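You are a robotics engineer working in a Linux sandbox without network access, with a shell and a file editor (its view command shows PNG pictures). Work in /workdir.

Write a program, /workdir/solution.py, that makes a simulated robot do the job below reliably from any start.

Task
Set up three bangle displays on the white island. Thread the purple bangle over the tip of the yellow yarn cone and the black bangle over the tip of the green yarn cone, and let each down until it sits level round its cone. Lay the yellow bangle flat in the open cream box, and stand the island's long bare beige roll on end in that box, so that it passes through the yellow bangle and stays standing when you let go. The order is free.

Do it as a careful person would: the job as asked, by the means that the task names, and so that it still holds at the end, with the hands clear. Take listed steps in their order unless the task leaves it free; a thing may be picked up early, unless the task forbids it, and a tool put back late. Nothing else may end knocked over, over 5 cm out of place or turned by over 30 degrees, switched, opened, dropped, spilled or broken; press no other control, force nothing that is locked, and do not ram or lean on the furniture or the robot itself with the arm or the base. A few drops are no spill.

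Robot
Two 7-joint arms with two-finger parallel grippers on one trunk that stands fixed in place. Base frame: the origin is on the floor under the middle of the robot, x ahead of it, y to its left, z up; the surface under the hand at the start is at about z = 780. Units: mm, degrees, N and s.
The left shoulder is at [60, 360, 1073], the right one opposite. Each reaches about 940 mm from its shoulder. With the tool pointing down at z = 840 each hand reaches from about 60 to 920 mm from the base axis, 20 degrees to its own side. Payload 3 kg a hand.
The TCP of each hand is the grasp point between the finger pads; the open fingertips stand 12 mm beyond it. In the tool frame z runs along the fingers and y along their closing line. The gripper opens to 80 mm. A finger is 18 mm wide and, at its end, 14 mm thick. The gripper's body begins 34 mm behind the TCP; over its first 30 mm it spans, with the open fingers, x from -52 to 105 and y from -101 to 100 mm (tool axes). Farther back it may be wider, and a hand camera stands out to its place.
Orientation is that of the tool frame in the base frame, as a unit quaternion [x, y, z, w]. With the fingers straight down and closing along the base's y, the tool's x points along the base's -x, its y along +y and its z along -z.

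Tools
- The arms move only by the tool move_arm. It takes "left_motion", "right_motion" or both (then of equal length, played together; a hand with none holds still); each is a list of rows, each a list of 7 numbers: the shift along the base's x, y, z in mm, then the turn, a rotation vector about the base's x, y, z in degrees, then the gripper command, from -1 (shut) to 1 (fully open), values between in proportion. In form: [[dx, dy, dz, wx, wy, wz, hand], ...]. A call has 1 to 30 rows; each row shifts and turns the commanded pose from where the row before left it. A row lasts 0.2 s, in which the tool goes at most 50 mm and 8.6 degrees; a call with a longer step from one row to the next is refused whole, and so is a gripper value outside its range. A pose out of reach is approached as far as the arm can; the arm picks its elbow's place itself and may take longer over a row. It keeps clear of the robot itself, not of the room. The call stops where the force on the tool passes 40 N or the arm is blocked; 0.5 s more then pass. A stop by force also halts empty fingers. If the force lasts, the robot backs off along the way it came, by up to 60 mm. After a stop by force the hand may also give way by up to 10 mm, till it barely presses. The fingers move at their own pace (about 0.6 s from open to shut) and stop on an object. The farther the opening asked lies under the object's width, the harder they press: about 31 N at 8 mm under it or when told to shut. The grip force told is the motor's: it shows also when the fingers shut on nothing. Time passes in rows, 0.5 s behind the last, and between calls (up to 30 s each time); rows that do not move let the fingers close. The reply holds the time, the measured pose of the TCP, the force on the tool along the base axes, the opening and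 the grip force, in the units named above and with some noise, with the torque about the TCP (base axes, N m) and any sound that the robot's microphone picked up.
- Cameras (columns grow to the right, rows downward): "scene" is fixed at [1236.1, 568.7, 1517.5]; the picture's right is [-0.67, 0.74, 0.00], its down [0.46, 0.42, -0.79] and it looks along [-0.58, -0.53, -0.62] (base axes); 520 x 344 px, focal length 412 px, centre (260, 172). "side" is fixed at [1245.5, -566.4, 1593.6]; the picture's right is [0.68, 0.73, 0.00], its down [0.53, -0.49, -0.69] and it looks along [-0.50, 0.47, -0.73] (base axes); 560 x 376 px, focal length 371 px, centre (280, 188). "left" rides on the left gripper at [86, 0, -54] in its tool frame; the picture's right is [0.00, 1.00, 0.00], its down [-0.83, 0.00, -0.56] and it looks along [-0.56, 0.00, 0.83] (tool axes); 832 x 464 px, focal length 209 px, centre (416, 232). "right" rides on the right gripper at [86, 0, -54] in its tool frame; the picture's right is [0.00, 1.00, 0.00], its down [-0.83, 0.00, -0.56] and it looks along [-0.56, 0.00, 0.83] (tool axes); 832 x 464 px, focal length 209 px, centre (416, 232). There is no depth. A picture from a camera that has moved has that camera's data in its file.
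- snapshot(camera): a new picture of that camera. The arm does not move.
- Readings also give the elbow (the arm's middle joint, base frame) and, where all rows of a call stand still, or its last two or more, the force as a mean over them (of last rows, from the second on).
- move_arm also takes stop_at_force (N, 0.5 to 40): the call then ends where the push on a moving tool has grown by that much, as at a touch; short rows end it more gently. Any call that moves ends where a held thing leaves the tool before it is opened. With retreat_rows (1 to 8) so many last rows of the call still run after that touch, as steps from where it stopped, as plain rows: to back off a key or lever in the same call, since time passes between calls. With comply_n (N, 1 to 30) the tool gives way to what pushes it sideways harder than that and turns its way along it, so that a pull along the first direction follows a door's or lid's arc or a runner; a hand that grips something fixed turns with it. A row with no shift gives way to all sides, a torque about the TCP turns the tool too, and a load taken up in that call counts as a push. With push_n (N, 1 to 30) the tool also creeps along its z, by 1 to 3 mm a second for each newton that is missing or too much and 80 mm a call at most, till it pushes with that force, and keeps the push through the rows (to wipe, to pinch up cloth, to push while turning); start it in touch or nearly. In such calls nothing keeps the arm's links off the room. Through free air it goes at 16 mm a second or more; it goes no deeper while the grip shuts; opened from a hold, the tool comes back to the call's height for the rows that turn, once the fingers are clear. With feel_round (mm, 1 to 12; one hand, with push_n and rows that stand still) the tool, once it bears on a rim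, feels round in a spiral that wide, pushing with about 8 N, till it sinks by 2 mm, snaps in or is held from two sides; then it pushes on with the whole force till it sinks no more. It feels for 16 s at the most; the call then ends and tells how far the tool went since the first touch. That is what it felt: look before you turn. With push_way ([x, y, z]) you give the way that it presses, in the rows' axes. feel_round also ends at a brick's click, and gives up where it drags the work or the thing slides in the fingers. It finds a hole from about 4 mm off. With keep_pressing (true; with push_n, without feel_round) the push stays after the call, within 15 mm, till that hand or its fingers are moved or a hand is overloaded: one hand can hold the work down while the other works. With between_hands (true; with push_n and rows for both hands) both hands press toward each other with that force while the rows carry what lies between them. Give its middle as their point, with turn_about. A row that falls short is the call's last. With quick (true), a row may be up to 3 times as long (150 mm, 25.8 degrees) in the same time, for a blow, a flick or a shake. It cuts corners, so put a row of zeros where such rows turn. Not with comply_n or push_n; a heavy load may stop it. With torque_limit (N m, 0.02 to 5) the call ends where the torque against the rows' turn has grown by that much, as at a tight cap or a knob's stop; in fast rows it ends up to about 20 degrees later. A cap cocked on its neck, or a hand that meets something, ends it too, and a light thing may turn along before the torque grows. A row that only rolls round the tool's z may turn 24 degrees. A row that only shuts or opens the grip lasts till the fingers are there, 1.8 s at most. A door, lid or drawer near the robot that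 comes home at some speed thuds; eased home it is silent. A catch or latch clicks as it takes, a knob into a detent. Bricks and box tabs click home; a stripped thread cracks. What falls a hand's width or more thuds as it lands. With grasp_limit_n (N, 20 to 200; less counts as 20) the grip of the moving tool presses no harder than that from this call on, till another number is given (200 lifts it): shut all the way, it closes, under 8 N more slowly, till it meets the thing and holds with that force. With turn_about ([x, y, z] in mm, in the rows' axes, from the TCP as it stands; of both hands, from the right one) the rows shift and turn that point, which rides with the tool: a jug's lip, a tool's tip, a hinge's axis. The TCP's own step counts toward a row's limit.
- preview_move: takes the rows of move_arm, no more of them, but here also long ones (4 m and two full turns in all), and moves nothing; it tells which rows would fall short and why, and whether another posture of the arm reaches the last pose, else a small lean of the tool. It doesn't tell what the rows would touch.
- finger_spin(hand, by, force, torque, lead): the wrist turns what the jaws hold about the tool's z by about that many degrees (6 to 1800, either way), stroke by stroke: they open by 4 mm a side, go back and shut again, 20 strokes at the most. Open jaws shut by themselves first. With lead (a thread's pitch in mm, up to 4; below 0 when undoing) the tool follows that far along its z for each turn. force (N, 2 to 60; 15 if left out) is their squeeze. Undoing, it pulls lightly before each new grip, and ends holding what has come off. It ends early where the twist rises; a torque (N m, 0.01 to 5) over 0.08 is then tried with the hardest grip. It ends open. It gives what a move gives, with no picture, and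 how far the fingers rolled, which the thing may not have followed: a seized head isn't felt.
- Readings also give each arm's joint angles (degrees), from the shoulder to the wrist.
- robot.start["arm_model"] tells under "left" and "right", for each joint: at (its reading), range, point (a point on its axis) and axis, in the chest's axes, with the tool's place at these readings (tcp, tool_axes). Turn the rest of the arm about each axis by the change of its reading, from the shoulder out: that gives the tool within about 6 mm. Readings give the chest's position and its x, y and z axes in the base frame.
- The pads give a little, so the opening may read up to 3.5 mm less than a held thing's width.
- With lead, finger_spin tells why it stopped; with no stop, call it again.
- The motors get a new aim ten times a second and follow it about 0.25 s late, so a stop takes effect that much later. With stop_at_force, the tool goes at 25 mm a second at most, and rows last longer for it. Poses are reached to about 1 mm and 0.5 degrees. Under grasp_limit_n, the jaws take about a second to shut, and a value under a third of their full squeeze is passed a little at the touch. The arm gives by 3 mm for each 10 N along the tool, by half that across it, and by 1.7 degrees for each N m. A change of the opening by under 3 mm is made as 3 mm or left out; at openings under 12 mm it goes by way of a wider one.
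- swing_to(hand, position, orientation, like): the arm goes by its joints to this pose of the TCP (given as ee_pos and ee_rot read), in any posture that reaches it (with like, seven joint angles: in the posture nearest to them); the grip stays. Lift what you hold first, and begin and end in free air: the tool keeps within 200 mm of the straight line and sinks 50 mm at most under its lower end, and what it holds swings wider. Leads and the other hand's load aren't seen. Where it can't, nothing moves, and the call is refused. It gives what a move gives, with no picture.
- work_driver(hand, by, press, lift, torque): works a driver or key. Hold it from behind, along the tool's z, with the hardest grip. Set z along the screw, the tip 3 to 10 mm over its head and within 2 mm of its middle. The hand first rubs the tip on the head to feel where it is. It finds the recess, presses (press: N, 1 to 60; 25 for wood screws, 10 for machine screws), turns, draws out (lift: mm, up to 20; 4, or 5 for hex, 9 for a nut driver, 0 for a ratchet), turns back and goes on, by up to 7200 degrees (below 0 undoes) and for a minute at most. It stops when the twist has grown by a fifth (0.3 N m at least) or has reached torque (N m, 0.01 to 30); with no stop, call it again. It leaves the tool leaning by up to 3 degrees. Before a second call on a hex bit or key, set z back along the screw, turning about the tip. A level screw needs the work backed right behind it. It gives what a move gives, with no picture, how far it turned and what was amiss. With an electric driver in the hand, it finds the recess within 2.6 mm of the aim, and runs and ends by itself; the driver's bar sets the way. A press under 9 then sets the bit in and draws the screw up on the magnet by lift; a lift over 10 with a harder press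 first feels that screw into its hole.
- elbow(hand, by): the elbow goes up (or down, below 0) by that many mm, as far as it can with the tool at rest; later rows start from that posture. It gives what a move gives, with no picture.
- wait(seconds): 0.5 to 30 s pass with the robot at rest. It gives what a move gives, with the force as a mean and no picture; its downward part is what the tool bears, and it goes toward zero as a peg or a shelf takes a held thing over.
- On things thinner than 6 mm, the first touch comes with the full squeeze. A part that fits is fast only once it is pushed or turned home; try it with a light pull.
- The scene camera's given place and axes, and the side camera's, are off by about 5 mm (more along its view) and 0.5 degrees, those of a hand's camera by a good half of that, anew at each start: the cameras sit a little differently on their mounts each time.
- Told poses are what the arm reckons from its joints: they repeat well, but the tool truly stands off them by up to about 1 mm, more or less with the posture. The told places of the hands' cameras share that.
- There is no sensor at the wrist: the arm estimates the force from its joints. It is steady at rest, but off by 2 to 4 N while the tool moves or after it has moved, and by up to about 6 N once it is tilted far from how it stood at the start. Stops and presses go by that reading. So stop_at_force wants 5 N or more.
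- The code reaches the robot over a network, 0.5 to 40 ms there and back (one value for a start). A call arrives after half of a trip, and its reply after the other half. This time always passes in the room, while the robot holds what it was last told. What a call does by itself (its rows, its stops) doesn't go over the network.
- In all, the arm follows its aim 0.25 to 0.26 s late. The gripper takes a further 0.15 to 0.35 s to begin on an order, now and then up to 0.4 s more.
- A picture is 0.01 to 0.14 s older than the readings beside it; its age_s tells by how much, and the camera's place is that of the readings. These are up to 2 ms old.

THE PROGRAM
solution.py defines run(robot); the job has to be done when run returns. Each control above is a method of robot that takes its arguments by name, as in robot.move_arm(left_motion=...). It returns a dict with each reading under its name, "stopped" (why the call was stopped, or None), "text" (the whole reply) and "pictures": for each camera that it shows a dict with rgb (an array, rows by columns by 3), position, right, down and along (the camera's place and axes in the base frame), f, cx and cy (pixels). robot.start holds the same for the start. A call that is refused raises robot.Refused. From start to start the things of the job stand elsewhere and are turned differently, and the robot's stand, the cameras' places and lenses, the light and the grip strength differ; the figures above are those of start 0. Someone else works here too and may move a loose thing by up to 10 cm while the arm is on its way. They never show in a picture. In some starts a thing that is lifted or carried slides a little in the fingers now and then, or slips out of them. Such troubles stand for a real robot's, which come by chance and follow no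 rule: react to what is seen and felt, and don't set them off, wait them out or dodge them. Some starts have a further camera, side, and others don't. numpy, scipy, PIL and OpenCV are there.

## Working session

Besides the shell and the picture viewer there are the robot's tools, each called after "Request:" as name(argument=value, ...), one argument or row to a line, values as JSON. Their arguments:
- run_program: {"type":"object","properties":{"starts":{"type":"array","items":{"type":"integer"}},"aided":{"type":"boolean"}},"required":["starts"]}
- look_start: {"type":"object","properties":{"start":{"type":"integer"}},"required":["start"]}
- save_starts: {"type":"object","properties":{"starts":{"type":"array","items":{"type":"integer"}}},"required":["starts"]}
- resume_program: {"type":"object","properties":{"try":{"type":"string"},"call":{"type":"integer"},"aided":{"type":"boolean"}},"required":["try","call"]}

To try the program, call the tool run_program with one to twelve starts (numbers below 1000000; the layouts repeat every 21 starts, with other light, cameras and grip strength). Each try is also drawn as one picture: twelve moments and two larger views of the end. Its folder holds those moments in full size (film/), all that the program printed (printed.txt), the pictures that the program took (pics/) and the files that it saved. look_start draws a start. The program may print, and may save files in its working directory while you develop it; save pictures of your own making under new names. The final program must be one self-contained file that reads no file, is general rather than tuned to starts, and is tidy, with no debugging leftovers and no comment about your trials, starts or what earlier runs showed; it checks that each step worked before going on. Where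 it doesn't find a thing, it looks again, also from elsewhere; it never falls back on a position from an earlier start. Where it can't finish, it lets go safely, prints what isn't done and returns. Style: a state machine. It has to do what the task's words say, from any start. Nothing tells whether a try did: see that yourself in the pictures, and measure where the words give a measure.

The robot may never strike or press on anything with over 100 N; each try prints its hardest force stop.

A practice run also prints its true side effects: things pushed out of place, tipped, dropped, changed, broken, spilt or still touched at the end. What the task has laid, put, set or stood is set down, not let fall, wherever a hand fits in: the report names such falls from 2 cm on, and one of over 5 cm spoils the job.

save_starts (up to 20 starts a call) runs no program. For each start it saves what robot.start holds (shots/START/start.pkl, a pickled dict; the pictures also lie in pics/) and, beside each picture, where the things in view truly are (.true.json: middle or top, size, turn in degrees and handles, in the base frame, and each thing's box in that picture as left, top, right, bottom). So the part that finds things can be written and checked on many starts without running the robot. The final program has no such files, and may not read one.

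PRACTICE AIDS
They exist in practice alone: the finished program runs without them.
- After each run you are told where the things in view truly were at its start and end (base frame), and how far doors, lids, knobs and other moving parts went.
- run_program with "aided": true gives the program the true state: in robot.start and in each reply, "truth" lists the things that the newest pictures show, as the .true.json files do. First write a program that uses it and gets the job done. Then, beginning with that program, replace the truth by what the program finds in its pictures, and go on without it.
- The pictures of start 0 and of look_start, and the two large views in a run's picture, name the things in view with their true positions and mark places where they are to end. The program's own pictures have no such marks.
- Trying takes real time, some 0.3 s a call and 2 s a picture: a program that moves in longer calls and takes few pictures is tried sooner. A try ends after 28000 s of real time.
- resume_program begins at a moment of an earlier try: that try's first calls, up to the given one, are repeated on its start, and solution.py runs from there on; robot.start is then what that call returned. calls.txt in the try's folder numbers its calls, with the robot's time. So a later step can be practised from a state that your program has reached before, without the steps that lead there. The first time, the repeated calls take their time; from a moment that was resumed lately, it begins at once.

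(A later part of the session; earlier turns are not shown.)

```bash
cd /workdir; ls -la . src dev runs; wc -l src/*; cat src/00_head.py src/10_things.py
```

```text
.:
total 48
drwxr-xr-x  9 agent agent 4096 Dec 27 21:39 .
drwxr-xr-x 22 root  root  4096 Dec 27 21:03 ..
drwxr-xr-x  2 agent agent 4096 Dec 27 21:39 dev
drwxr-xr-x  2 agent agent 4096 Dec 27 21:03 pics
drwxr-xr-x  7 agent agent 4096 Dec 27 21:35 runs
drwxr-xr-x 42 agent agent 4096 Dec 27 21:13 shots
-rw-r--r--  1 agent agent 5025 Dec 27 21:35 solution.py
drwxr-xr-x  2 agent agent 4096 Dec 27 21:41 src
drwxr-xr-x  3 agent agent 4096 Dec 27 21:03 start0
-rw-r--r--  1 agent agent  941 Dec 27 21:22 tools_truth.py
drwxr-xr-x  2 agent agent 4096 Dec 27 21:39 v

dev:
total 24
drwxr-xr-x 2 agent agent 4096 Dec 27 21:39 .
drwxr-xr-x 9 agent agent 4096 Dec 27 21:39 ..
-rw-r--r-- 1 agent agent 4433 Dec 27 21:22 kin0.py
-rw-r--r-- 1 agent agent 1083 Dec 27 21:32 sheet.py
-rw-r--r-- 1 agent agent 1088 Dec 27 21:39 vt.py

runs:
total 28
drwxr-xr-x 7 agent agent 4096 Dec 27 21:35 .
drwxr-xr-x 9 agent agent 4096 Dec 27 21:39 ..
drwxr-xr-x 4 agent agent 4096 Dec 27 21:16 003_start0
drwxr-xr-x 4 agent agent 4096 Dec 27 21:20 004_start0
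drwxr-xr-x 4 agent agent 4096 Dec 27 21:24 005_start0
drwxr-xr-x 4 agent agent 4096 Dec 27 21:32 006_start0
drwxr-xr-x 4 agent agent 4096 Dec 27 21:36 007_start105

src:
total 56
drwxr-xr-x 2 agent agent  4096 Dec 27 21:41 .
drwxr-xr-x 9 agent agent  4096 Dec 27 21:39 ..
-rw-r--r-- 1 agent agent  2726 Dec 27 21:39 00_head.py
-rw-r--r-- 1 agent agent  3337 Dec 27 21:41 10_things.py
-rw-r--r-- 1 agent agent 12521 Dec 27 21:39 20_vision.py
-rw-r--r-- 1 agent agent  8944 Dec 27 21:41 30_arm.py
-rw-r--r-- 1 agent agent  8286 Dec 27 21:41 40_plan.py
   96 src/00_head.py
  100 src/10_things.py
  255 src/20_vision.py
  190 src/30_arm.py
  164 src/40_plan.py
  805 total
"""Sets up three bangle displays on the island.

The things are found with the two hand cameras, by fitting their outlines to
colour edges.  Grips and paths are chosen with a model of the arms, the things
and whatever else stands on the island.  A state machine (class Job) does the
steps, checks each one, and goes back to looking when a check fails.

Units are mm, N and degrees; a pose is a 4 x 4 matrix in the base frame.
"""
import itertools
from collections import Counter, namedtuple

import cv2
import numpy as np
from scipy import ndimage, optimize
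from scipy.spatial.transform import Rotation

TABLE = 780.0
UP = np.array([0.0, 0.0, 1.0])
OPEN = 80.0


# --------------------------------------------------------------------------
# Geometry
# --------------------------------------------------------------------------

def unit(v):
    v = np.asarray(v, float)
    return v / np.maximum(np.linalg.norm(v, axis=-1, keepdims=True), 1e-9)


def heading(yaw):
    return np.array([np.cos(np.radians(yaw)), np.sin(np.radians(yaw)), 0.0])


def turn(axis, degrees):
    return Rotation.from_rotvec(unit(axis) * degrees, degrees=True).as_matrix()


def pose_of(position, rotation=None):
    pose = np.eye(4)
    pose[:3, 3] = position
    if rotation is not None:
        pose[:3, :3] = rotation
    return pose


def shifted(pose, shift):
    return pose_of(pose[:3, 3] + shift, pose[:3, :3])


def to_world(pose, points):
    return points @ pose[:3, :3].T + pose[:3, 3]


def to_local(pose, points):
    return (points - pose[:3, 3]) @ pose[:3, :3]


def tool_rotation(yaw, tilt):
    """Fingers raised by tilt from straight down towards yaw, the camera ahead of them."""
    out = heading(yaw)
    sin, cos = np.sin(np.radians(tilt)), np.cos(np.radians(tilt))
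    x, z = cos * out + sin * UP, sin * out - cos * UP
    return np.column_stack([x, np.cross(z, x), z])


def lean(pose):
    """Angle between a pose's z axis and the vertical line."""
    return np.degrees(np.arccos(min(1.0, abs(pose[2, 2]))))


def apart(a, b):
    """Distance of two poses, seen from above."""
    return np.linalg.norm(a[:2, 3] - b[:2, 3])


def ramp(x, zero, one):
    return np.clip((x - zero) / (one - zero), 0, 1)


def corners(xs, ys, zs):
    return np.array(list(itertools.product(xs, ys, zs)), float)


def circle(radius, z, count=36):
    angle = np.linspace(0, 2 * np.pi, count, endpoint=False)
    return np.column_stack([radius * np.cos(angle), radius * np.sin(angle), np.full(count, z)])


def outside_by(*excess):
    """Signed distance to a solid, from how far a point exceeds each of its bounds."""
    return (np.sqrt(sum(np.maximum(e, 0) ** 2 for e in excess))
            + np.minimum(np.maximum.reduce(excess), 0))


# --------------------------------------------------------------------------
# The things
# --------------------------------------------------------------------------

class Shape:
    """A rigid shape in its own frame.

    points span its outline, holes are the rims of a bore, and balls fill it.  distance
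    is signed; bulk is the same with hollows filled.  turns and sight_height tell in
    which yaws and at which height to search for it on the island.
    """

    holes = ()
    turns = (0,)

    def resting(self, x, y, yaw=0.0):
        return pose_of([x, y, TABLE], turn(UP, yaw))

    def bulk(self, points):
        return self.distance(points)


class Bangle(Shape):
    RADIUS, BORE, HALF = 39.0, 31.0, 8.0
    points = np.vstack([circle(r, z) for r, z in ((36.5, -8), (39, -4), (39, 4), (36.5, 8))])
    holes = (circle(BORE, -6), circle(BORE, 6))
    balls = np.column_stack([circle(33, 0, 20), np.full(20, 9.0)])
    sight_height = HALF

    def resting(self, x, y, yaw=0.0):
        return pose_of([x, y, TABLE + self.HALF])

    def distance(self, p):
        rho = np.hypot(p[..., 0], p[..., 1])
        return outside_by(np.maximum(rho - self.RADIUS, self.BORE - rho),
                          np.abs(p[..., 2]) - self.HALF)


class Cone(Shape):
    FOOT, SHOULDER, YARN, TIP, HEIGHT = 39.0, 27.5, 116.0, 13.0, 135.0
    SEAT = 96.0                 # height of the middle of a bangle that sits on it
    points = np.vstack([circle(FOOT, 2), circle(SHOULDER, YARN)])
    sight_height = 60.0

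    def distance(self, p):
        rho, z = np.hypot(p[..., 0], p[..., 1]), p[..., 2]
        radius = np.interp(z, [0, self.YARN], [self.FOOT, self.SHOULDER])
        return np.minimum(outside_by(rho - radius, z - self.YARN),
                          outside_by(rho - self.TIP, z - self.HEIGHT))


class Box(Shape):
    HALF, HEIGHT, WALL = 55.0, 45.0, 4.0
    points = corners((-HALF, HALF), (-HALF, HALF), (0, HEIGHT))
    turns = range(0, 90, 10)
    sight_height = 2.0

    def bulk(self, p):
        return outside_by(np.abs(p[..., 0]) - self.HALF, np.abs(p[..., 1]) - self.HALF,
                          p[..., 2] - self.HEIGHT)

    def distance(self, p):
        inner = self.HALF - self.WALL
        cavity = np.minimum(inner - np.abs(p[..., :2]).max(-1), p[..., 2] - self.WALL)
        return np.maximum(self.bulk(p), cavity)


class Roll(Shape):
    RADIUS, HALF = 21.0, 135.0
    points = np.vstack([circle(21.0, z) for z in np.linspace(-HALF, HALF, 10)])
    balls = np.array([[0, 0, z, 23] for z in np.linspace(-120, 120, 13)])
    turns = range(0, 180, 6)
    sight_height = RADIUS

    def resting(self, x, y, yaw=0.0):
        return pose_of([x, y, TABLE + self.RADIUS], turn(UP, yaw) @ turn([0, 1, 0], 90))

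    def distance(self, p):
        return outside_by(np.hypot(p[..., 0], p[..., 1]) - self.RADIUS,
                          np.abs(p[..., 2]) - self.HALF)


class Thing:
    def __init__(self, colour, kind, shape):
        self.name = f"{colour} {kind}"
        self.colour = colour
        self.shape = shape
        self.pose = None

    @property
    def place(self):
        return self.pose[:3, 3]

    def distance(self, points):
        return self.shape.distance(to_local(self.pose, points))

    def bulk(self, points):
        return self.shape.bulk(to_local(self.pose, points))
```

```bash
cd /workdir; cat src/20_vision.py
```

```text
# --------------------------------------------------------------------------
# Seeing
# --------------------------------------------------------------------------

PAD_MIDDLES = np.array([[3.0, -44.5, 0.0], [3.0, 44.5, 0.0]])   # open pads, tool frame
SLIDE = np.eye(6)[:2]                   # freedoms of a fit: rows of (shift, turn)
SLIDE_AND_TURN = np.eye(6)[[0, 1, 5]]
FREE = np.eye(6)

Fit = namedtuple("Fit", "pose support seen")


def colour_cast(pictures):
    """The tint of a camera, from the bright and unclipped parts of its pictures."""
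    pixels = np.vstack([p["rgb"][::4, ::4].reshape(-1, 3) for p in pictures]).astype(float)
    pixels = pixels[pixels.max(1) < 250]
    pixels = pixels[pixels.mean(1) > np.median(pixels.mean(1))]
    return np.median(pixels / pixels.mean(1, keepdims=True), 0)


def colour_maps(rgb, cast):
    """For each colour, how much of it (0 to 1) every pixel shows."""
    image = rgb / cast
    image = (image / np.percentile(image[::4, ::4].mean(2), 80)).astype(np.float32)
    hue, sat, val = cv2.split(cv2.cvtColor(cv2.GaussianBlur(image, (0, 0), 0.6), cv2.COLOR_RGB2HSV))

    def near(middle, full, none):
        return ramp(np.abs((hue - middle + 180) % 360 - 180), none, full)

    return {
        "yellow": near(48, 8, 16) * ramp(sat, 0.12, 0.65),
        "purple": near(267, 22, 40) * ramp(sat, 0.04, 0.42),
        "green": near(92, 22, 36) * ramp(sat, 0.08, 0.55),
        "brown": near(20, 10, 18) * ramp(sat, 0.05, 0.45),
        "black": ramp(val, 0.7, 0.25) * ramp(sat * val, 0.13, 0.07),
        "cream": near(42, 14, 26) * ramp(sat, 0.04, 0.2) * ramp(sat, 0.55, 0.36),
        "bare": ramp(sat, 0.13, 0.09) * ramp(val, 0.38, 0.46),
        "light": val,
    }


def gripper_parts(opening):
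    """Convex pieces of the gripper that its own camera sees, as points in the tool frame."""
    parts = [corners((-21, 20), (-104, 104), (-36, -100))]
    for side in (-1, 1):
        def block(half, near, far, z):
            return corners((-half, half), side * (opening / 2 + np.array([near, far])), (z,))
        parts += [np.vstack([block(9, 0, 15, 13), block(9.5, 0, 16, -5)]),
                  np.vstack([block(9.5, 8, 16, -5), block(11, 18, 28, -24)]),
                  np.vstack([block(11, 14, 28, -20), block(11, 10, 28, -42)])]
    return parts


class View:
    """A hand camera's picture, with the parts that show the robot marked as hidden."""

    def __init__(self, picture, tool, cast):
        self.tool = tool
        self.told = pose_of(picture["position"],
                            np.column_stack([picture[k] for k in ("right", "down", "along")]))
        self.camera = self.told
        self.focal = picture["f"]
        self.middle = np.array([picture["cx"], picture["cy"]]) - 0.5
        self.maps = colour_maps(picture["rgb"], cast)
        self.clear = np.ones(picture["rgb"].shape[:2], np.float32)

    def project(self, points):
        local = to_local(self.camera, points)
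        depth = np.maximum(local[..., 2], 1e-3)
        return self.middle + self.focal * local[..., :2] / depth[..., None], depth

    @staticmethod
    def sample(image, pixels):
        return ndimage.map_coordinates(image, [pixels[..., 1], pixels[..., 0]], order=1)

    def cover(self, solids, grow):
        """Mask of the convex solids, each given by its points."""
        mask = np.zeros(self.clear.shape, np.uint8)
        for points in solids:
            pixels, depth = self.project(points)
            if (depth > 8).sum() > 2:
                cv2.fillConvexPoly(mask, cv2.convexHull(pixels[depth > 8].round().astype(np.int32)), 1)
        return cv2.dilate(mask, np.ones((2 * grow + 1, 2 * grow + 1), np.uint8))

    def settle(self, mount, opening, balls):
        """Applies the camera's mounting error and hides the gripper and the other arm."""
        self.camera = self.told @ mount
        solids = [to_world(self.tool, part) for part in gripper_parts(opening)]
        solids += [middle + 0.9 * radius * corners(*[(-1, 1)] * 3) for middle, radius in balls]
        self.clear = 1 - self.cover(solids, 2).astype(np.float32)
        self.clear[[0, 1, -2, -1]] = self.clear[:, [0, 1, -2, -1]] = 0
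        return self


def mounting_error(views):
    """How a camera sits on its hand, from where the open pads lie in its pictures."""
    dark = (np.max([v.maps["light"] for v in views], 0) < 0.45).astype(np.uint8)
    dark = cv2.morphologyEx(dark, cv2.MORPH_OPEN, np.ones((5, 5), np.uint8))
    _, _, stats, middles = cv2.connectedComponentsWithStats(dark)
    middles = middles[1:][stats[1:, cv2.CC_STAT_AREA] > 600]
    view = views[-1]
    pads = to_local(view.told, to_world(view.tool, PAD_MIDDLES))

    def mount(x):
        return pose_of(x[:3], Rotation.from_rotvec(x[3:], degrees=True).as_matrix())

    def pixels(x):
        local = to_local(mount(x), pads)
        return view.middle + view.focal * local[:, :2] / local[:, 2:]

    gaps = np.linalg.norm(pixels(np.zeros(6))[:, None] - middles, axis=2)
    if not len(middles) or gaps.min(1).max() > 35:
        return None
    found = middles[gaps.argmin(1)]
    spread = np.array([2, 2, 4, 0.3, 0.3, 0.3])
    best = optimize.least_squares(
        lambda x: np.r_[(pixels(x) - found).ravel() / 0.4, x / spread], np.zeros(6))
    return mount(best.x)


def hull_samples(view, points):
    """Points along the outline of a convex solid, and its outward normals in the picture."""
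    pixels, depth = view.project(points)
    points, pixels = points[depth > 8], pixels[depth > 8]
    if len(points) < 3:
        return np.zeros((0, 3)), np.zeros((0, 2))
    start = cv2.convexHull(pixels.astype(np.float32), returnPoints=False)[:, 0]
    end = np.roll(start, -1)
    along = pixels[end] - pixels[start]
    run = np.r_[0, np.cumsum(np.minimum(np.linalg.norm(along, axis=1), 300))]
    marks = np.linspace(0, run[-1], int(np.clip(run[-1] / 3, 24, 160)), endpoint=False)
    edge = np.searchsorted(run, marks, "right") - 1
    share = ((marks - run[edge]) / np.maximum(np.diff(run)[edge], 1e-6))[:, None]
    return (points[start][edge] * (1 - share) + points[end][edge] * share,
            unit(along[edge][:, ::-1] * [1, -1]))


def outline(view, shape, pose, others):
    """The part of a shape's outline that the view can show."""
    parts = [hull_samples(view, to_world(pose, shape.points))]
    for rim in shape.holes:
        points, normals = hull_samples(view, to_world(pose, rim))
        parts.append((points, -normals))
    points, normals = (np.vstack(part) for part in zip(*parts))
    keep = view.sample(view.clear, view.project(points)[0]) > 0.99
    points, normals = points[keep], normals[keep]
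    steps = np.r_[4:60:3, 60:200:8][:, None]
    rays = points[:, None] + unit(view.camera[:3, 3] - points)[:, None] * steps
    keep = shape.distance(to_local(pose, rays)).min(1, initial=9) > -0.7
    for other in others:
        if np.linalg.norm(other.place[:2] - pose[:2, 3]) < 330:
            keep &= other.distance(rays).min(1, initial=9) > 0.7
    return points[keep], normals[keep]


def find_edges(view, colour, pixels, normals, reach):
    """Offset along each normal of the place where the colour ends, and that edge's strength."""
    steps = np.arange(-np.ceil(reach) - 2, np.ceil(reach) + 2.1, 0.5)
    lines = pixels[:, None] + steps[:, None] * normals[:, None]
    profile = view.sample(view.maps[colour], lines)
    fall = ndimage.correlate1d(profile, np.array([1, 2, 2, 1, 0, -1, -2, -2, -1]) / 6, axis=1)
    fall *= ndimage.minimum_filter1d(view.sample(view.clear, lines), 5, axis=1) > 0.99
    best = (fall * np.exp(-0.5 * (steps / reach) ** 2))[:, 4:-4].argmax(1) + 4
    before, peak, after = (fall[np.arange(len(best)), best + k] for k in (-1, 0, 1))
    fine = np.clip(0.5 * (after - before) / np.maximum(2 * peak - before - after, 1e-6), -1, 1)
    return steps[best] + 0.5 * fine, peak


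def fit(thing, pose, freedom, views, others, reach=10.0):
    """Moves a pose within its freedom till the thing's outline lies on its colour's edges."""
    scale = np.array([1, 1, 1, 0.02, 0.02, 0.02])
    freedom = freedom * scale
    for span in np.r_[reach, np.geomspace(reach, 1.5, 6), 0]:
        rows, misses, weights, hits = [], [], [], []
        for view in views:
            points, normals = outline(view, thing.shape, pose, others)
            if len(points) < 6:
                continue
            pixels, depth = view.project(points)
            per_mm = view.focal / np.median(depth)
            width = 1.5 + max(span, 1.5) * per_mm
            miss, strength = find_edges(view, thing.colour, pixels, normals, width)
            slope = np.column_stack([view.focal * normals,
                                     -np.sum(normals * (pixels - view.middle), 1)])
            slope = slope / depth[:, None] @ view.camera[:3, :3].T
            rows.append(np.hstack([slope, np.cross(points - pose[:3, 3], slope)]) @ freedom.T)
            misses.append(miss)
            weights.append(ramp(strength, 0.1, 0.3) / (1 + (miss / (0.4 * width)) ** 2) ** 2)
            hits.append((strength > 0.16) & (np.abs(miss) < 1 + 1.2 * per_mm))
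        if not rows:
            return Fit(pose, 0.0, 0)
        if span:
            rows, weights = np.vstack(rows), np.concatenate(weights)
            step = np.linalg.solve(rows.T * weights @ rows + 0.3 * np.eye(len(freedom)),
                                   rows.T * weights @ np.concatenate(misses)) @ freedom
            pose = pose_of(pose[:3, 3] + step[:3],
                           Rotation.from_rotvec(step[3:]).as_matrix() @ pose[:3, :3])
    hits = np.concatenate(hits)
    return Fit(pose, hits.mean(), len(hits))


def proposals(thing, views, count, raised=0.0):
    """The most likely resting poses of a thing, from a top view of its colour."""
    cell, shape = 4.0, thing.shape
    grid = np.stack(np.meshgrid(np.arange(330, 1120, cell), np.arange(-780, 720, cell),
                                TABLE + shape.sight_height + raised, indexing="ij"), -1)[:, :, 0]
    total, weight = 0, 1e-3
    for view in views:
        pixels, depth = view.project(grid)
        shown = view.sample(view.clear, pixels) / np.maximum(depth / 300, 0.5)
        total, weight = total + shown * view.sample(view.maps[thing.colour], pixels), weight + shown
    top = (total / weight).astype(np.float32)
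    span = np.arange(-160, 161, cell)
    patch = np.stack(np.meshgrid(span, span, TABLE + shape.sight_height, indexing="ij"), -1)[:, :, 0]
    scores = []
    for yaw in shape.turns:
        gap = shape.distance(to_local(shape.resting(0, 0, yaw), patch))
        inside, around = gap < 0, (gap > 8) & (gap < 22)
        scores.append(cv2.filter2D(top, -1, inside / inside.sum() - around / around.sum()))
    score, turns = np.max(scores, 0), np.argmax(scores, 0)
    peaks = np.argwhere((score == ndimage.maximum_filter(score, 13)) & (score > 0.1))
    peaks = sorted(map(tuple, peaks), key=lambda peak: -score[peak])[:count]
    return [shifted(shape.resting(*grid[peak][:2], shape.turns[turns[peak]]), raised * UP)
            for peak in peaks]


class Clutter:
    """The space that other things may fill: what no view shows to be empty."""

    CELL = 10.0
    LOW = np.array([350.0, -850.0, TABLE + 8])
    SIZE = (85, 160, 48)

    def __init__(self, views, things):
        cells = self.LOW + self.CELL * np.moveaxis(np.indices(self.SIZE), 0, -1)
        empty, filled = np.zeros(self.SIZE, bool), np.zeros(self.SIZE, int)
        for view in views:
            known = view.cover([to_world(t.pose, t.shape.points * 1.08) for t in things], 3)
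            bare = cv2.erode((view.maps["bare"] > 0.5).astype(np.uint8), np.ones((2, 2), np.uint8))
            verdict = (view.clear * np.where(bare, 1, 2 - 2 * known)).astype(np.uint8)
            column, row = np.moveaxis(view.project(cells)[0].round().clip(0, 9999).astype(int), -1, 0)
            seen = verdict[row.clip(0, len(verdict) - 1), column.clip(0, verdict.shape[1] - 1)]
            empty |= seen == 1
            filled += seen == 2
        self.solid = (filled >= 2) & ~empty
        for thing in things:
            self.solid[self.solid] = thing.bulk(cells[self.solid]) > 10
        self.field = self.CELL * (ndimage.distance_transform_edt(~self.solid) - 0.5
                                  - ndimage.distance_transform_edt(self.solid))

    def bulk(self, points):
        index = np.moveaxis((points - self.LOW) / self.CELL, -1, 0)
        return ndimage.map_coordinates(self.field, index, order=1, mode="nearest")
```

```bash
cd /workdir; cat src/30_arm.py src/40_plan.py; cat dev/vt.py /tmp/f.py tools_truth.py dev/sheet.py
```

```text
# --------------------------------------------------------------------------
# The arms
# --------------------------------------------------------------------------

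class Setback(Exception):
    """A step did not go as planned."""


def balls_at(xs, ys, zs, radius):
    middles = corners(xs, ys, zs)
    return np.column_stack([middles, np.full(len(middles), radius)])


def hand_balls(opening):
    """Balls (x, y, z, radius) in the tool frame that fill the fingers, the hand and its camera."""
    fingers = [balls_at((-3.5, 3.5), (-opening / 2 - out, opening / 2 + out), (z,), 7.5)
               for out, z in ((7, 5.5), (7, -2), (13, -11), (19, -20), (19, -29))]
    return np.vstack(fingers + [
        balls_at((-11, 11), np.linspace(-95, 95, 20), (-43,), 9),
        balls_at((0,), np.linspace(-82, 82, 9), (-58, -84), 23),
        balls_at((-42,), (-7, 7), (-55, -70), 12),
        balls_at((95,), (0,), (-65,), 23),
        balls_at((45, 65), (0,), (-83,), 12),
        balls_at((0,), (-62, 62), (-130,), 34),
        balls_at((0,), (0,), (-125, -165, -205, -225), 52)])


def placed(poses, balls):
    """The balls as they stand for each of the poses."""
    middles = balls[:, :3] @ np.swapaxes(poses[..., :3, :3], -1, -2) + poses[..., None, :3, 3]
    return np.concatenate([middles, np.broadcast_to(balls[:, 3:], middles[..., :1].shape)], -1)


class Chain:
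    """Kinematics of one arm, for many postures (rows of joint angles) at once."""

    STRAIGHT_ELBOW = 30.0
    # Balls of the wrist and forearm: along the sixth axis, towards the elbow, radius.
    FOREARM = np.array([[0, 0, 66], [72, 0, 64], [75, 60, 58], [55, 130, 58],
                        [20, 200, 66], [0, 280, 70], [0, 380, 110]], float)

    def __init__(self, model, chest):
        self.rest = np.array(model["at"])
        self.low, self.high = np.array(model["range"], float).T
        self.low[3] = max(self.low[3], self.STRAIGHT_ELBOW)
        self.points = to_world(chest, np.array(model["point"]))
        self.axes = unit(model["axis"]) @ chest[:3, :3].T
        tool = Rotation.from_matrix(np.transpose(model["tool_axes"])).as_matrix()
        self.tool = chest @ pose_of(model["tcp"], tool)

    def forward(self, joints):
        """Tool poses, and a point on each joint's axis with that axis."""
        angles = np.radians(joints - self.rest)[:, :, None, None]
        rotation, shift = np.tile(np.eye(3), (len(joints), 1, 1)), 0
        points, axes = [], []
        for j, (point, axis) in enumerate(zip(self.points, self.axes)):
            points.append(rotation @ point + shift)
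            axes.append(rotation @ axis)
            cross = np.cross(np.eye(3), axis)
            rotation = rotation @ (np.eye(3) + np.sin(angles[:, j]) * cross
                                   + (1 - np.cos(angles[:, j])) * (cross @ cross))
            shift = points[-1] - rotation @ point
        poses = np.tile(np.eye(4), (len(joints), 1, 1))
        poses[:, :3, :3], poses[:, :3, 3] = rotation, shift
        return poses @ self.tool, np.stack(points, 1), np.stack(axes, 1)

    def solve(self, targets, joints, rounds, settle=0):
        """Postures near the given ones that reach the targets, and whether they do.

        In the first settle rounds the joints also move away from their limits.
        """
        middle, half = (self.low + self.high) / 2, (self.high - self.low) / 2
        for count in range(rounds):
            poses, points, axes = self.forward(joints)
            twist = Rotation.from_matrix(targets[..., :3, :3] @ np.swapaxes(poses[:, :3, :3], 1, 2))
            error = np.hstack([targets[..., :3, 3] - poses[:, :3, 3], 200 * twist.as_rotvec()])
            across = np.concatenate([np.cross(axes, poses[:, None, :3, 3] - points), 200 * axes], 2)
            jacobian = np.swapaxes(across, 1, 2)
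            wish = -0.3 * ((joints - middle) / half) ** 5
            wish[:, 2] -= 0.15 * np.radians(joints[:, 2])
            wish = wish[..., None] * (count < settle)
            step = wish + across @ np.linalg.solve(jacobian @ across + 100 * np.eye(6),
                                                   error[..., None] - jacobian @ wish)
            step = np.degrees(step[..., 0])
            step *= 25 / np.maximum(25, np.abs(step).max(1, keepdims=True))
            joints = np.clip(joints + step, self.low + 3, self.high - 3)
        return joints, np.linalg.norm(error, axis=1) < 1.0

    def margin(self, joints):
        return np.minimum(joints - self.low, self.high - joints).min(-1)

    def balls(self, joints, carried):
        """Balls that fill the arm in each posture, after those that its tool carries."""
        poses, points, axes = self.forward(joints)
        wrist, back = points[:, 5, None], unit(points[:, 3] - points[:, 5])[:, None]
        middles = wrist + self.FOREARM[:, :1] * axes[:, 5, None] + self.FOREARM[:, 1:2] * back
        radii = np.broadcast_to(self.FOREARM[:, 2:], middles[..., :1].shape)
        return np.concatenate([placed(poses, carried), np.concatenate([middles, radii], 2)], 1)


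class Arm:
    """One arm's moves.  Both arms share the dictionary of the newest readings."""

    def __init__(self, robot, side, readings):
        self.robot, self.side, self.readings = robot, side, readings
        self.sign = 1 if side == "left" else -1
        chest = pose_of(readings["chest position"], np.transpose(readings["chest axes"]))
        self.chain = Chain(readings["arm_model"][side], chest)
        self.asked = OPEN
        self.load = self.grip = self.in_hand = None

    @property
    def pose(self):
        return pose_of(self.readings[self.side + "_ee_pos"],
                       Rotation.from_quat(self.readings[self.side + "_ee_rot"]).as_matrix())

    @property
    def joints(self):
        return np.array(self.readings[self.side + "_joint angles"])

    @property
    def opening(self):
        return self.readings[self.side + "_gripper_width"]

    def carried(self):
        """Balls of the hand and of what it holds, in the tool frame."""
        balls = hand_balls(self.opening)
        if self.load:
            balls = np.vstack([placed(self.in_hand, self.load.shape.balls), balls])
        return balls

    def balls(self):
        return self.chain.balls(self.joints[None], self.carried())[0]

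    def call(self, control, **arguments):
        """Runs a control and tells whether it ran to its end."""
        try:
            reply = getattr(self.robot, control)(**arguments)
        except self.robot.Refused as refusal:
            raise Setback(f"the {self.side} arm refused a move: {refusal}") from None
        self.readings.update(reply)
        return not reply["stopped"]

    def rows(self, step, count, **options):
        row = [*map(float, step), self.asked / (OPEN / 2) - 1]
        return self.call("move_arm", **{self.side + "_motion": [row] * count}, **options)

    def rest(self):
        self.call("wait", seconds=0.5)

    def set_opening(self, opening):
        self.asked = opening
        self.rows(np.zeros(6), 3)

    def check_hold(self):
        if self.load and not self.grip.holds(self.opening):
            raise Setback(f"the {self.load.name} is not in the {self.side} hand")

    def slide(self, target, pace=20.0, force=None):
        """Straight move, of pace mm a row at the most; tells whether nothing stopped it."""
        shift = target[:3, 3] - self.pose[:3, 3]
        twist = Rotation.from_matrix(target[:3, :3] @ self.pose[:3, :3].T).as_rotvec(degrees=True)
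        count = int(np.clip(max(np.linalg.norm(shift) / pace, np.linalg.norm(twist) / 3) + 1, 1, 30))
        options = {"stop_at_force": force} if force else {}
        free = self.rows(np.r_[shift, twist] / count, count, **options)
        self.check_hold()
        return free

    def move(self, target, pace=20.0, force=None):
        """Straight move that has to arrive.  A first light stop may be noise, so it goes on once."""
        if not self.slide(target, pace, force) and force:
            self.slide(target, pace, force + 3)
        if np.linalg.norm(target[:3, 3] - self.pose[:3, 3]) > 4:
            raise Setback(f"the {self.side} hand stopped short of its aim")

    def swing(self, path, target):
        """Follows the postures of a path in short legs, and ends at the target pose."""
        stops = [q for a, b in zip(path, path[1:])
                 for q in np.linspace(a, b, int(np.abs(b - a).max() / 60) + 2)[1:]]
        poses = self.chain.forward(np.array(stops))[0]
        poses[-1] = target
        for joints, pose in zip(stops, poses):
            free = self.call("swing_to", hand=self.side, position=pose[:3, 3].tolist(),
                             orientation=Rotation.from_matrix(pose[:3, :3]).as_quat().tolist(),
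                             like=joints.tolist())
            self.check_hold()
            if not free:
                raise Setback(f"the {self.side} arm was stopped on its way")


# --------------------------------------------------------------------------
# Planning
# --------------------------------------------------------------------------

class Grip(namedtuple("Grip", "in_hand before hold widths back cost")):
    """A way to hold a thing.

    in_hand: the thing's pose in the tool frame; before, hold: the openings asked
    before and while holding; widths: what the opening reads while the thing is held;
    back: the way (tool frame) along which the fingers come and go beside the thing.
    """

    def holds(self, opening):
        return self.widths[0] < opening < self.widths[1]


def outside_grip(tilt):
    """Across a bangle, which leaves its bore free.  The fingers slide in from the side."""
    tool = pose_of([-4, 0, 8.8], tool_rotation(0, tilt))
    return Grip(np.linalg.inv(tool), OPEN, 0.0, (55, 79), -26 * tool[0, :3], abs(tilt - 38) / 40)


def inside_grip(tilt):
    """Fingers spread in a bangle's bore, which lets it down between close walls."""
    tool = pose_of([-tilt / 10, 0, 8.5 + tilt / 12], tool_rotation(0, tilt))
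    return Grip(np.linalg.inv(tool), 14.0, 48.0, (22, 42), np.zeros(3), abs(tilt) / 40)


def roll_grip(above_middle, camera_up, opening):
    """Across the roll, between its middle and the end that will be on top."""
    rotation = tool_rotation(0, 90) @ turn(UP, 0 if camera_up else 180)
    cost = abs(above_middle - 30) / 100 + 0.2 * (opening < 70) + 0.3 * (not camera_up)
    return Grip(np.linalg.inv(pose_of([-1, 0, above_middle], rotation)),
                opening, 0.0, (32, 50), np.zeros(3), cost)


OUTSIDE_GRIPS = [outside_grip(tilt) for tilt in (24, 36, 46)]
INSIDE_GRIPS = [inside_grip(tilt) for tilt in (0, 12, 22, 32)]
ROLL_GRIPS = [roll_grip(*choice) for choice in itertools.product((5, 30, 60), (True, False), (74, 56))]

# A route is a row of tool poses, which the arm enters at the first and then follows in
# straight moves.  An option adds the postures along it and its cost.
Option = namedtuple("Option", "cost route joints")


def pick_route(tool, grip):
    beside = shifted(tool, tool[:3, :3] @ grip.back)
    return [shifted(beside, height * UP) for height in (120, 80, 40, 0)] + [tool]


def place_route(tool, heights, leave):
    """Down through the heights to the tool pose, then away along leave (tool frame)."""
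    down = [shifted(tool, height * UP) for height in np.linspace(heights[0], 0, 4)]
    return down + [shifted(tool, tool[:3, :3] @ leave)]


def spun(pose, step):
    """A round thing's pose, turned about its own axis in steps."""
    return [pose @ pose_of(0, turn(UP, angle)) for angle in range(0, 360, step)]


class Planner:
    """Finds postures and paths of one arm that keep clear of everything else."""

    TRUNK = 190.0               # the robot's stand reaches to this x
    ROOMY = 30.0

    def __init__(self, arm, things, clutter, other_balls, random):
        self.arm, self.chain, self.random = arm, arm.chain, random
        self.things, self.clutter = things, clutter
        self.other_balls = other_balls[other_balls[:, 3] > 20] + [0, 0, 0, 12]

    def gaps(self, balls, entered=None):
        """For each obstacle, its gap to the nearest of the balls; entered counts as hollow."""
        middles, radii = balls[..., :3], balls[..., 3]
        fields = [t.distance(middles) if t is entered else t.bulk(middles) for t in self.things]
        if self.clutter:
            fields.append(self.clutter.bulk(middles) + 4)
        gaps = [(field - radii).min(-1) for field in fields]
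        gaps.append((middles[..., 2] - TABLE - radii).min(-1) * 3 + 6)
        near = balls[..., radii.reshape(-1, radii.shape[-1])[0] > 20, :]
        between = np.linalg.norm(near[..., None, :3] - self.other_balls[:, :3], axis=-1)
        gaps.append((between - near[..., 3:] - self.other_balls[:, 3]).min((-1, -2)) / 2)
        return np.stack(gaps, -1)

    def crowding(self, gaps):
        """Cost of the gaps along each route; infinite where something is touched."""
        gaps = gaps.min(1)
        return np.where(gaps.min(1) > 0.5, 3 * (ramp(gaps, self.ROOMY, 0) ** 2).sum(1), np.inf)

    def options(self, routes, opening, entered=None, extra=0.0):
        """The ways to follow the routes, the cheapest first."""
        routes, hand = np.array(routes), hand_balls(opening)
        extra = extra + np.zeros(len(routes))
        able = np.isfinite(self.crowding(self.gaps(placed(routes, hand), entered)) + extra)
        able &= np.linalg.norm(routes[:, -1, :3, 3] - self.chain.points[0], axis=1) < 1020
        which = np.repeat(np.flatnonzero(able), 12)
        if not len(which):
            return []
        joints = np.tile([0.0, 35.0, 0.0, 95.0, 0.0, 0.0, 0.0], (len(which), 1))
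        joints[:, 2] = self.random.uniform(-25, 25, len(which))
        joints[:, 4:] = self.random.uniform(self.chain.low[4:], self.chain.high[4:], (len(which), 3))
        lowest = routes[0, :, 2, 3].argmin()
        joints, reached = self.chain.solve(routes[which, lowest], joints, 40, settle=30)
        which, postures = which[reached], {lowest: joints[reached]}
        if not len(which):
            return []
        reached = True
        for k in [*range(lowest - 1, -1, -1), *range(lowest + 1, routes.shape[1])]:
            postures[k], there = self.chain.solve(routes[which, k], postures[k + np.sign(lowest - k)], 8)
            reached = reached & there
        joints = np.stack([postures[k] for k in sorted(postures)], 1)
        balls = self.chain.balls(joints.reshape(-1, 7), hand).reshape(*joints.shape[:2], -1, 4)
        margin = self.chain.margin(joints).min(1)
        cost = (extra[which] + self.crowding(self.gaps(balls, entered))
                + 3 * ramp(margin, 24, 4) ** 2
                + np.abs(joints[:, :, 2]).max(1) / 90
                + np.ptp(joints, axis=1).max(1) / 90
                + np.abs(joints[:, 0] - self.arm.joints).sum(1) / 900)
        good = reached & (margin > 5) & np.isfinite(cost)
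        good &= (balls[:, :, :-2, 0] - balls[:, :, :-2, 3]).min((1, 2)) > self.TRUNK - 60
        return sorted((Option(cost[i], routes[which[i]], joints[i]) for i in np.flatnonzero(good)),
                      key=lambda option: option.cost)

    def path(self, goal):
        """Postures from the present one to the goal, with clear joint moves between them."""
        start, carried = self.arm.joints, self.arm.carried()

        def clearance(joints):
            balls = self.chain.balls(joints, carried)
            front = (balls[:, :len(carried), 0] - balls[:, :len(carried), 3]).min(1) - self.TRUNK
            return np.minimum(self.gaps(balls).min(1), front)

        def slack(path):
            joints = np.vstack([np.linspace(a, b, int(np.abs(b - a).max() / 3) + 2)
                                for a, b in zip(path, path[1:])])
            gaps = clearance(joints)
            wanted = np.minimum(gaps[0] + 0.5 * np.abs(joints - start).max(1),
                                gaps[-1] + 0.5 * np.abs(joints - goal).max(1))
            return (gaps - np.minimum(wanted, self.ROOMY)).min(), gaps.min() - min(gaps[0], gaps[-1], 8)

        lift = np.array([0, -1, 0, 0.4, 0, 0, 0])
        paths = [[start, goal]]
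        paths += [[start, start + a * lift, goal + b * lift, goal]
                  for a, b in itertools.product((0, 7, 15, 26), repeat=2) if a + b]
        for _ in range(60):
            aside = self.random.normal(8 * lift, [12, 8, 12, 12, 25, 20, 25], (2, 7))
            paths.append([start, start + 0.2 * (goal - start) + aside[0],
                          goal + 0.2 * (start - goal) + aside[1], goal])
        paths = [np.array([p[0]] + [q for q, last in zip(p[1:], p) if (q != last).any()] + [goal] * (len(p) == 2 and (start == goal).all()))
                 for p in paths if all(self.chain.margin(q) > 5 for q in p[1:-1])]
        paths.sort(key=lambda p: (np.abs(np.diff(p, axis=0)) @ [3, 3, 2, 2, 1, 1, 0.5]).sum())
        tight = []
        for path in paths:
            roomy, safe = slack(path)
            if roomy > -3:
                return path
            if safe > -2:
                tight.append((roomy, path))
        if not tight:
            raise Setback(f"no clear path for the {self.arm.side} arm")
        return max(tight, key=lambda found: found[0])[1]


import sys; sys.path[:0]=['/workdir','/workdir/dev']
from tools_truth import *; import time
exec(''.join(open(f'/workdir/src/{n}.py').read() for n in ('00_head','10_things','20_vision')))
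np.set_printoptions(suppress=True,precision=2,linewidth=200)
def tool(r,h): return pose_of(r[h+'_ee_pos'],Rotation.from_quat(r[h+'_ee_rot']).as_matrix())
def things():
    return dict(ycone=Thing('yellow','cone',Cone()),gcone=Thing('green','cone',Cone()),box=Thing('cream','box',Box()),roll=Thing('cream','roll',Roll()),
      purple=Thing('purple','bangle',Bangle()),black=Thing('black','bangle',Bangle()),yellow=Thing('yellow','bangle',Bangle()),brown=Thing('brown','bangle',Bangle()))
def draw(view,rgb,T,S=2):
    im=cv2.resize(rgb,None,fx=S,fy=S,interpolation=cv2.INTER_CUBIC)
    im[cv2.resize(view.clear,None,fx=S,fy=S)<.5]//=2
    for t in T:
        if t.pose is None: continue
        P,N=outline(view,t.shape,t.pose,[o for o in T if o is not t and o.pose is not None])
        for u in view.project(P)[0]: cv2.circle(im,tuple(((u+.5)*S).astype(int).tolist()),1,(255,0,0),-1)
    return im
exec(open('/workdir/dev/vt.py').read())
log=pickle.load(open('runs/007_start105/log.pkl','rb')); V=[];P=[]
for h in('left','right'):
    ls=[l for l in log if l['cam']==h]; cast=colour_cast([l['pic'] for l in ls])
    vs=[View(l['pic'],tool(l['read'],h),cast) for l in ls]; m=mounting_error(vs); print(m[:3,3],[to_local(v.tool,v.told[:3,3]) for v in vs])
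    print(vs[-1].project(to_world(vs[-1].tool,PAD_MIDDLES)))
    V+=[v.settle(m,80,[]) for v in vs]; P+=[l['pic']['rgb'] for l in ls]
T=things(); L=layout(105)
for k,t in T.items():
    t0=time.time(); others=[o for o in T.values() if o.pose is not None]
    fs=[fit(t,p,SLIDE if len(t.shape.turns)==1 else SLIDE_AND_TURN,V,others,12) for p in proposals(t,V,4)]
    b=max(fs,key=lambda f:f.support); t.pose=b.pose
    print(k,b.pose[:2,3]-L[k][:2],[round(f.support,2) for f in fs],round(time.time()-t0,2))
t0=time.time();C=Clutter(V,list(T.values()));print(time.time()-t0)
H=(C.solid*np.arange(1,49)).max(2)*10
hm=cv2.resize(cv2.applyColorMap(np.sqrt(H/480*255**2).astype(np.uint8),cv2.COLORMAP_JET)[::-1,::-1],(832,464),interpolation=0)[:,:,::-1]
cv2.imwrite('v/fit.png',np.vstack([draw(V[5],P[5],list(T.values()))[250:],np.hstack([hm,draw(V[0],P[0],list(T.values()),1)])])[:,:,::-1])
import json,pickle,glob,numpy as np
def truth(s):
    out={}
    for c in ['scene','side','left','right']:
        try: t=json.load(open(f'/workdir/shots/{s}/pics/000_{c}.true.json'))
        except Exception: continue
        for th in t['things']:
            k=(th['name'],tuple(th['centre']))
            out.setdefault(k,dict(th,boxes={}))['boxes'][c]=th.get('box')
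    return list(out.values())
def start(s): return pickle.load(open(f'/workdir/shots/{s}/start.pkl','rb'))
def layout(s):
    T=truth(s%21)
    t0=json.load(open(f'/workdir/shots/{s%21}/pics/000_scene.true.json'))['things']
    b=[t for t in T if t['name']=='bangle']; c=[t for t in T if t['name']=='yarn cone']
    g=lambda n:[t for t in T if t['name']==n][0]
    f=lambda t:np.array(t['centre'][:2]+[t['yaw']])
    return dict(purple=f(b[0]),black=f(b[1]),yellow=f(b[2]),brown=f(b[3]),ycone=f(c[0]),gcone=f(c[1]),box=f(g('small gift box')),roll=f(g('bracelet roll')))
import sys,glob,cv2,numpy as np
def sheet(files,out,cols=3,crop=None,scale=1):
    ims=[]
    for f in files:
        im=cv2.imread(f)
        if crop and im.shape[1]==832: im=im[crop[1]:crop[3],crop[0]:crop[2]]
        im=cv2.resize(im,None,fx=scale,fy=scale,interpolation=cv2.INTER_CUBIC if scale>1 else cv2.INTER_AREA)
        cv2.putText(im,f.split('/')[-1],(3,14),0,.5,(0,0,255),1); ims.append(im)
    h=max(i.shape[0] for i in ims);w=max(i.shape[1] for i in ims)
    ims=[np.pad(i,((0,h-i.shape[0]),(0,w-i.shape[1]),(0,0))) for i in ims]
    while len(ims)%cols: ims.append(0*ims[0])
    cv2.imwrite(out,np.vstack([np.hstack(ims[i:i+cols]) for i in range(0,len(ims),cols)]))
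if __name__=='__main__':
    run=glob.glob(f'/workdir/runs/{sys.argv[1]}_*')[0]
    a,b=map(int,sys.argv[2].split('-'))
    files=[f for f in sorted(glob.glob(f'{run}/pics/*.png')) if a<=int(f.split('/')[-1].split('_')[0])<=b]
    sheet(files,'/workdir/v/sheet.png',int(sys.argv[3]) if len(sys.argv)>3 else 3,eval(sys.argv[4]) if len(sys.argv)>4 else None,float(sys.argv[5]) if len(sys.argv)>5 else 1)
```

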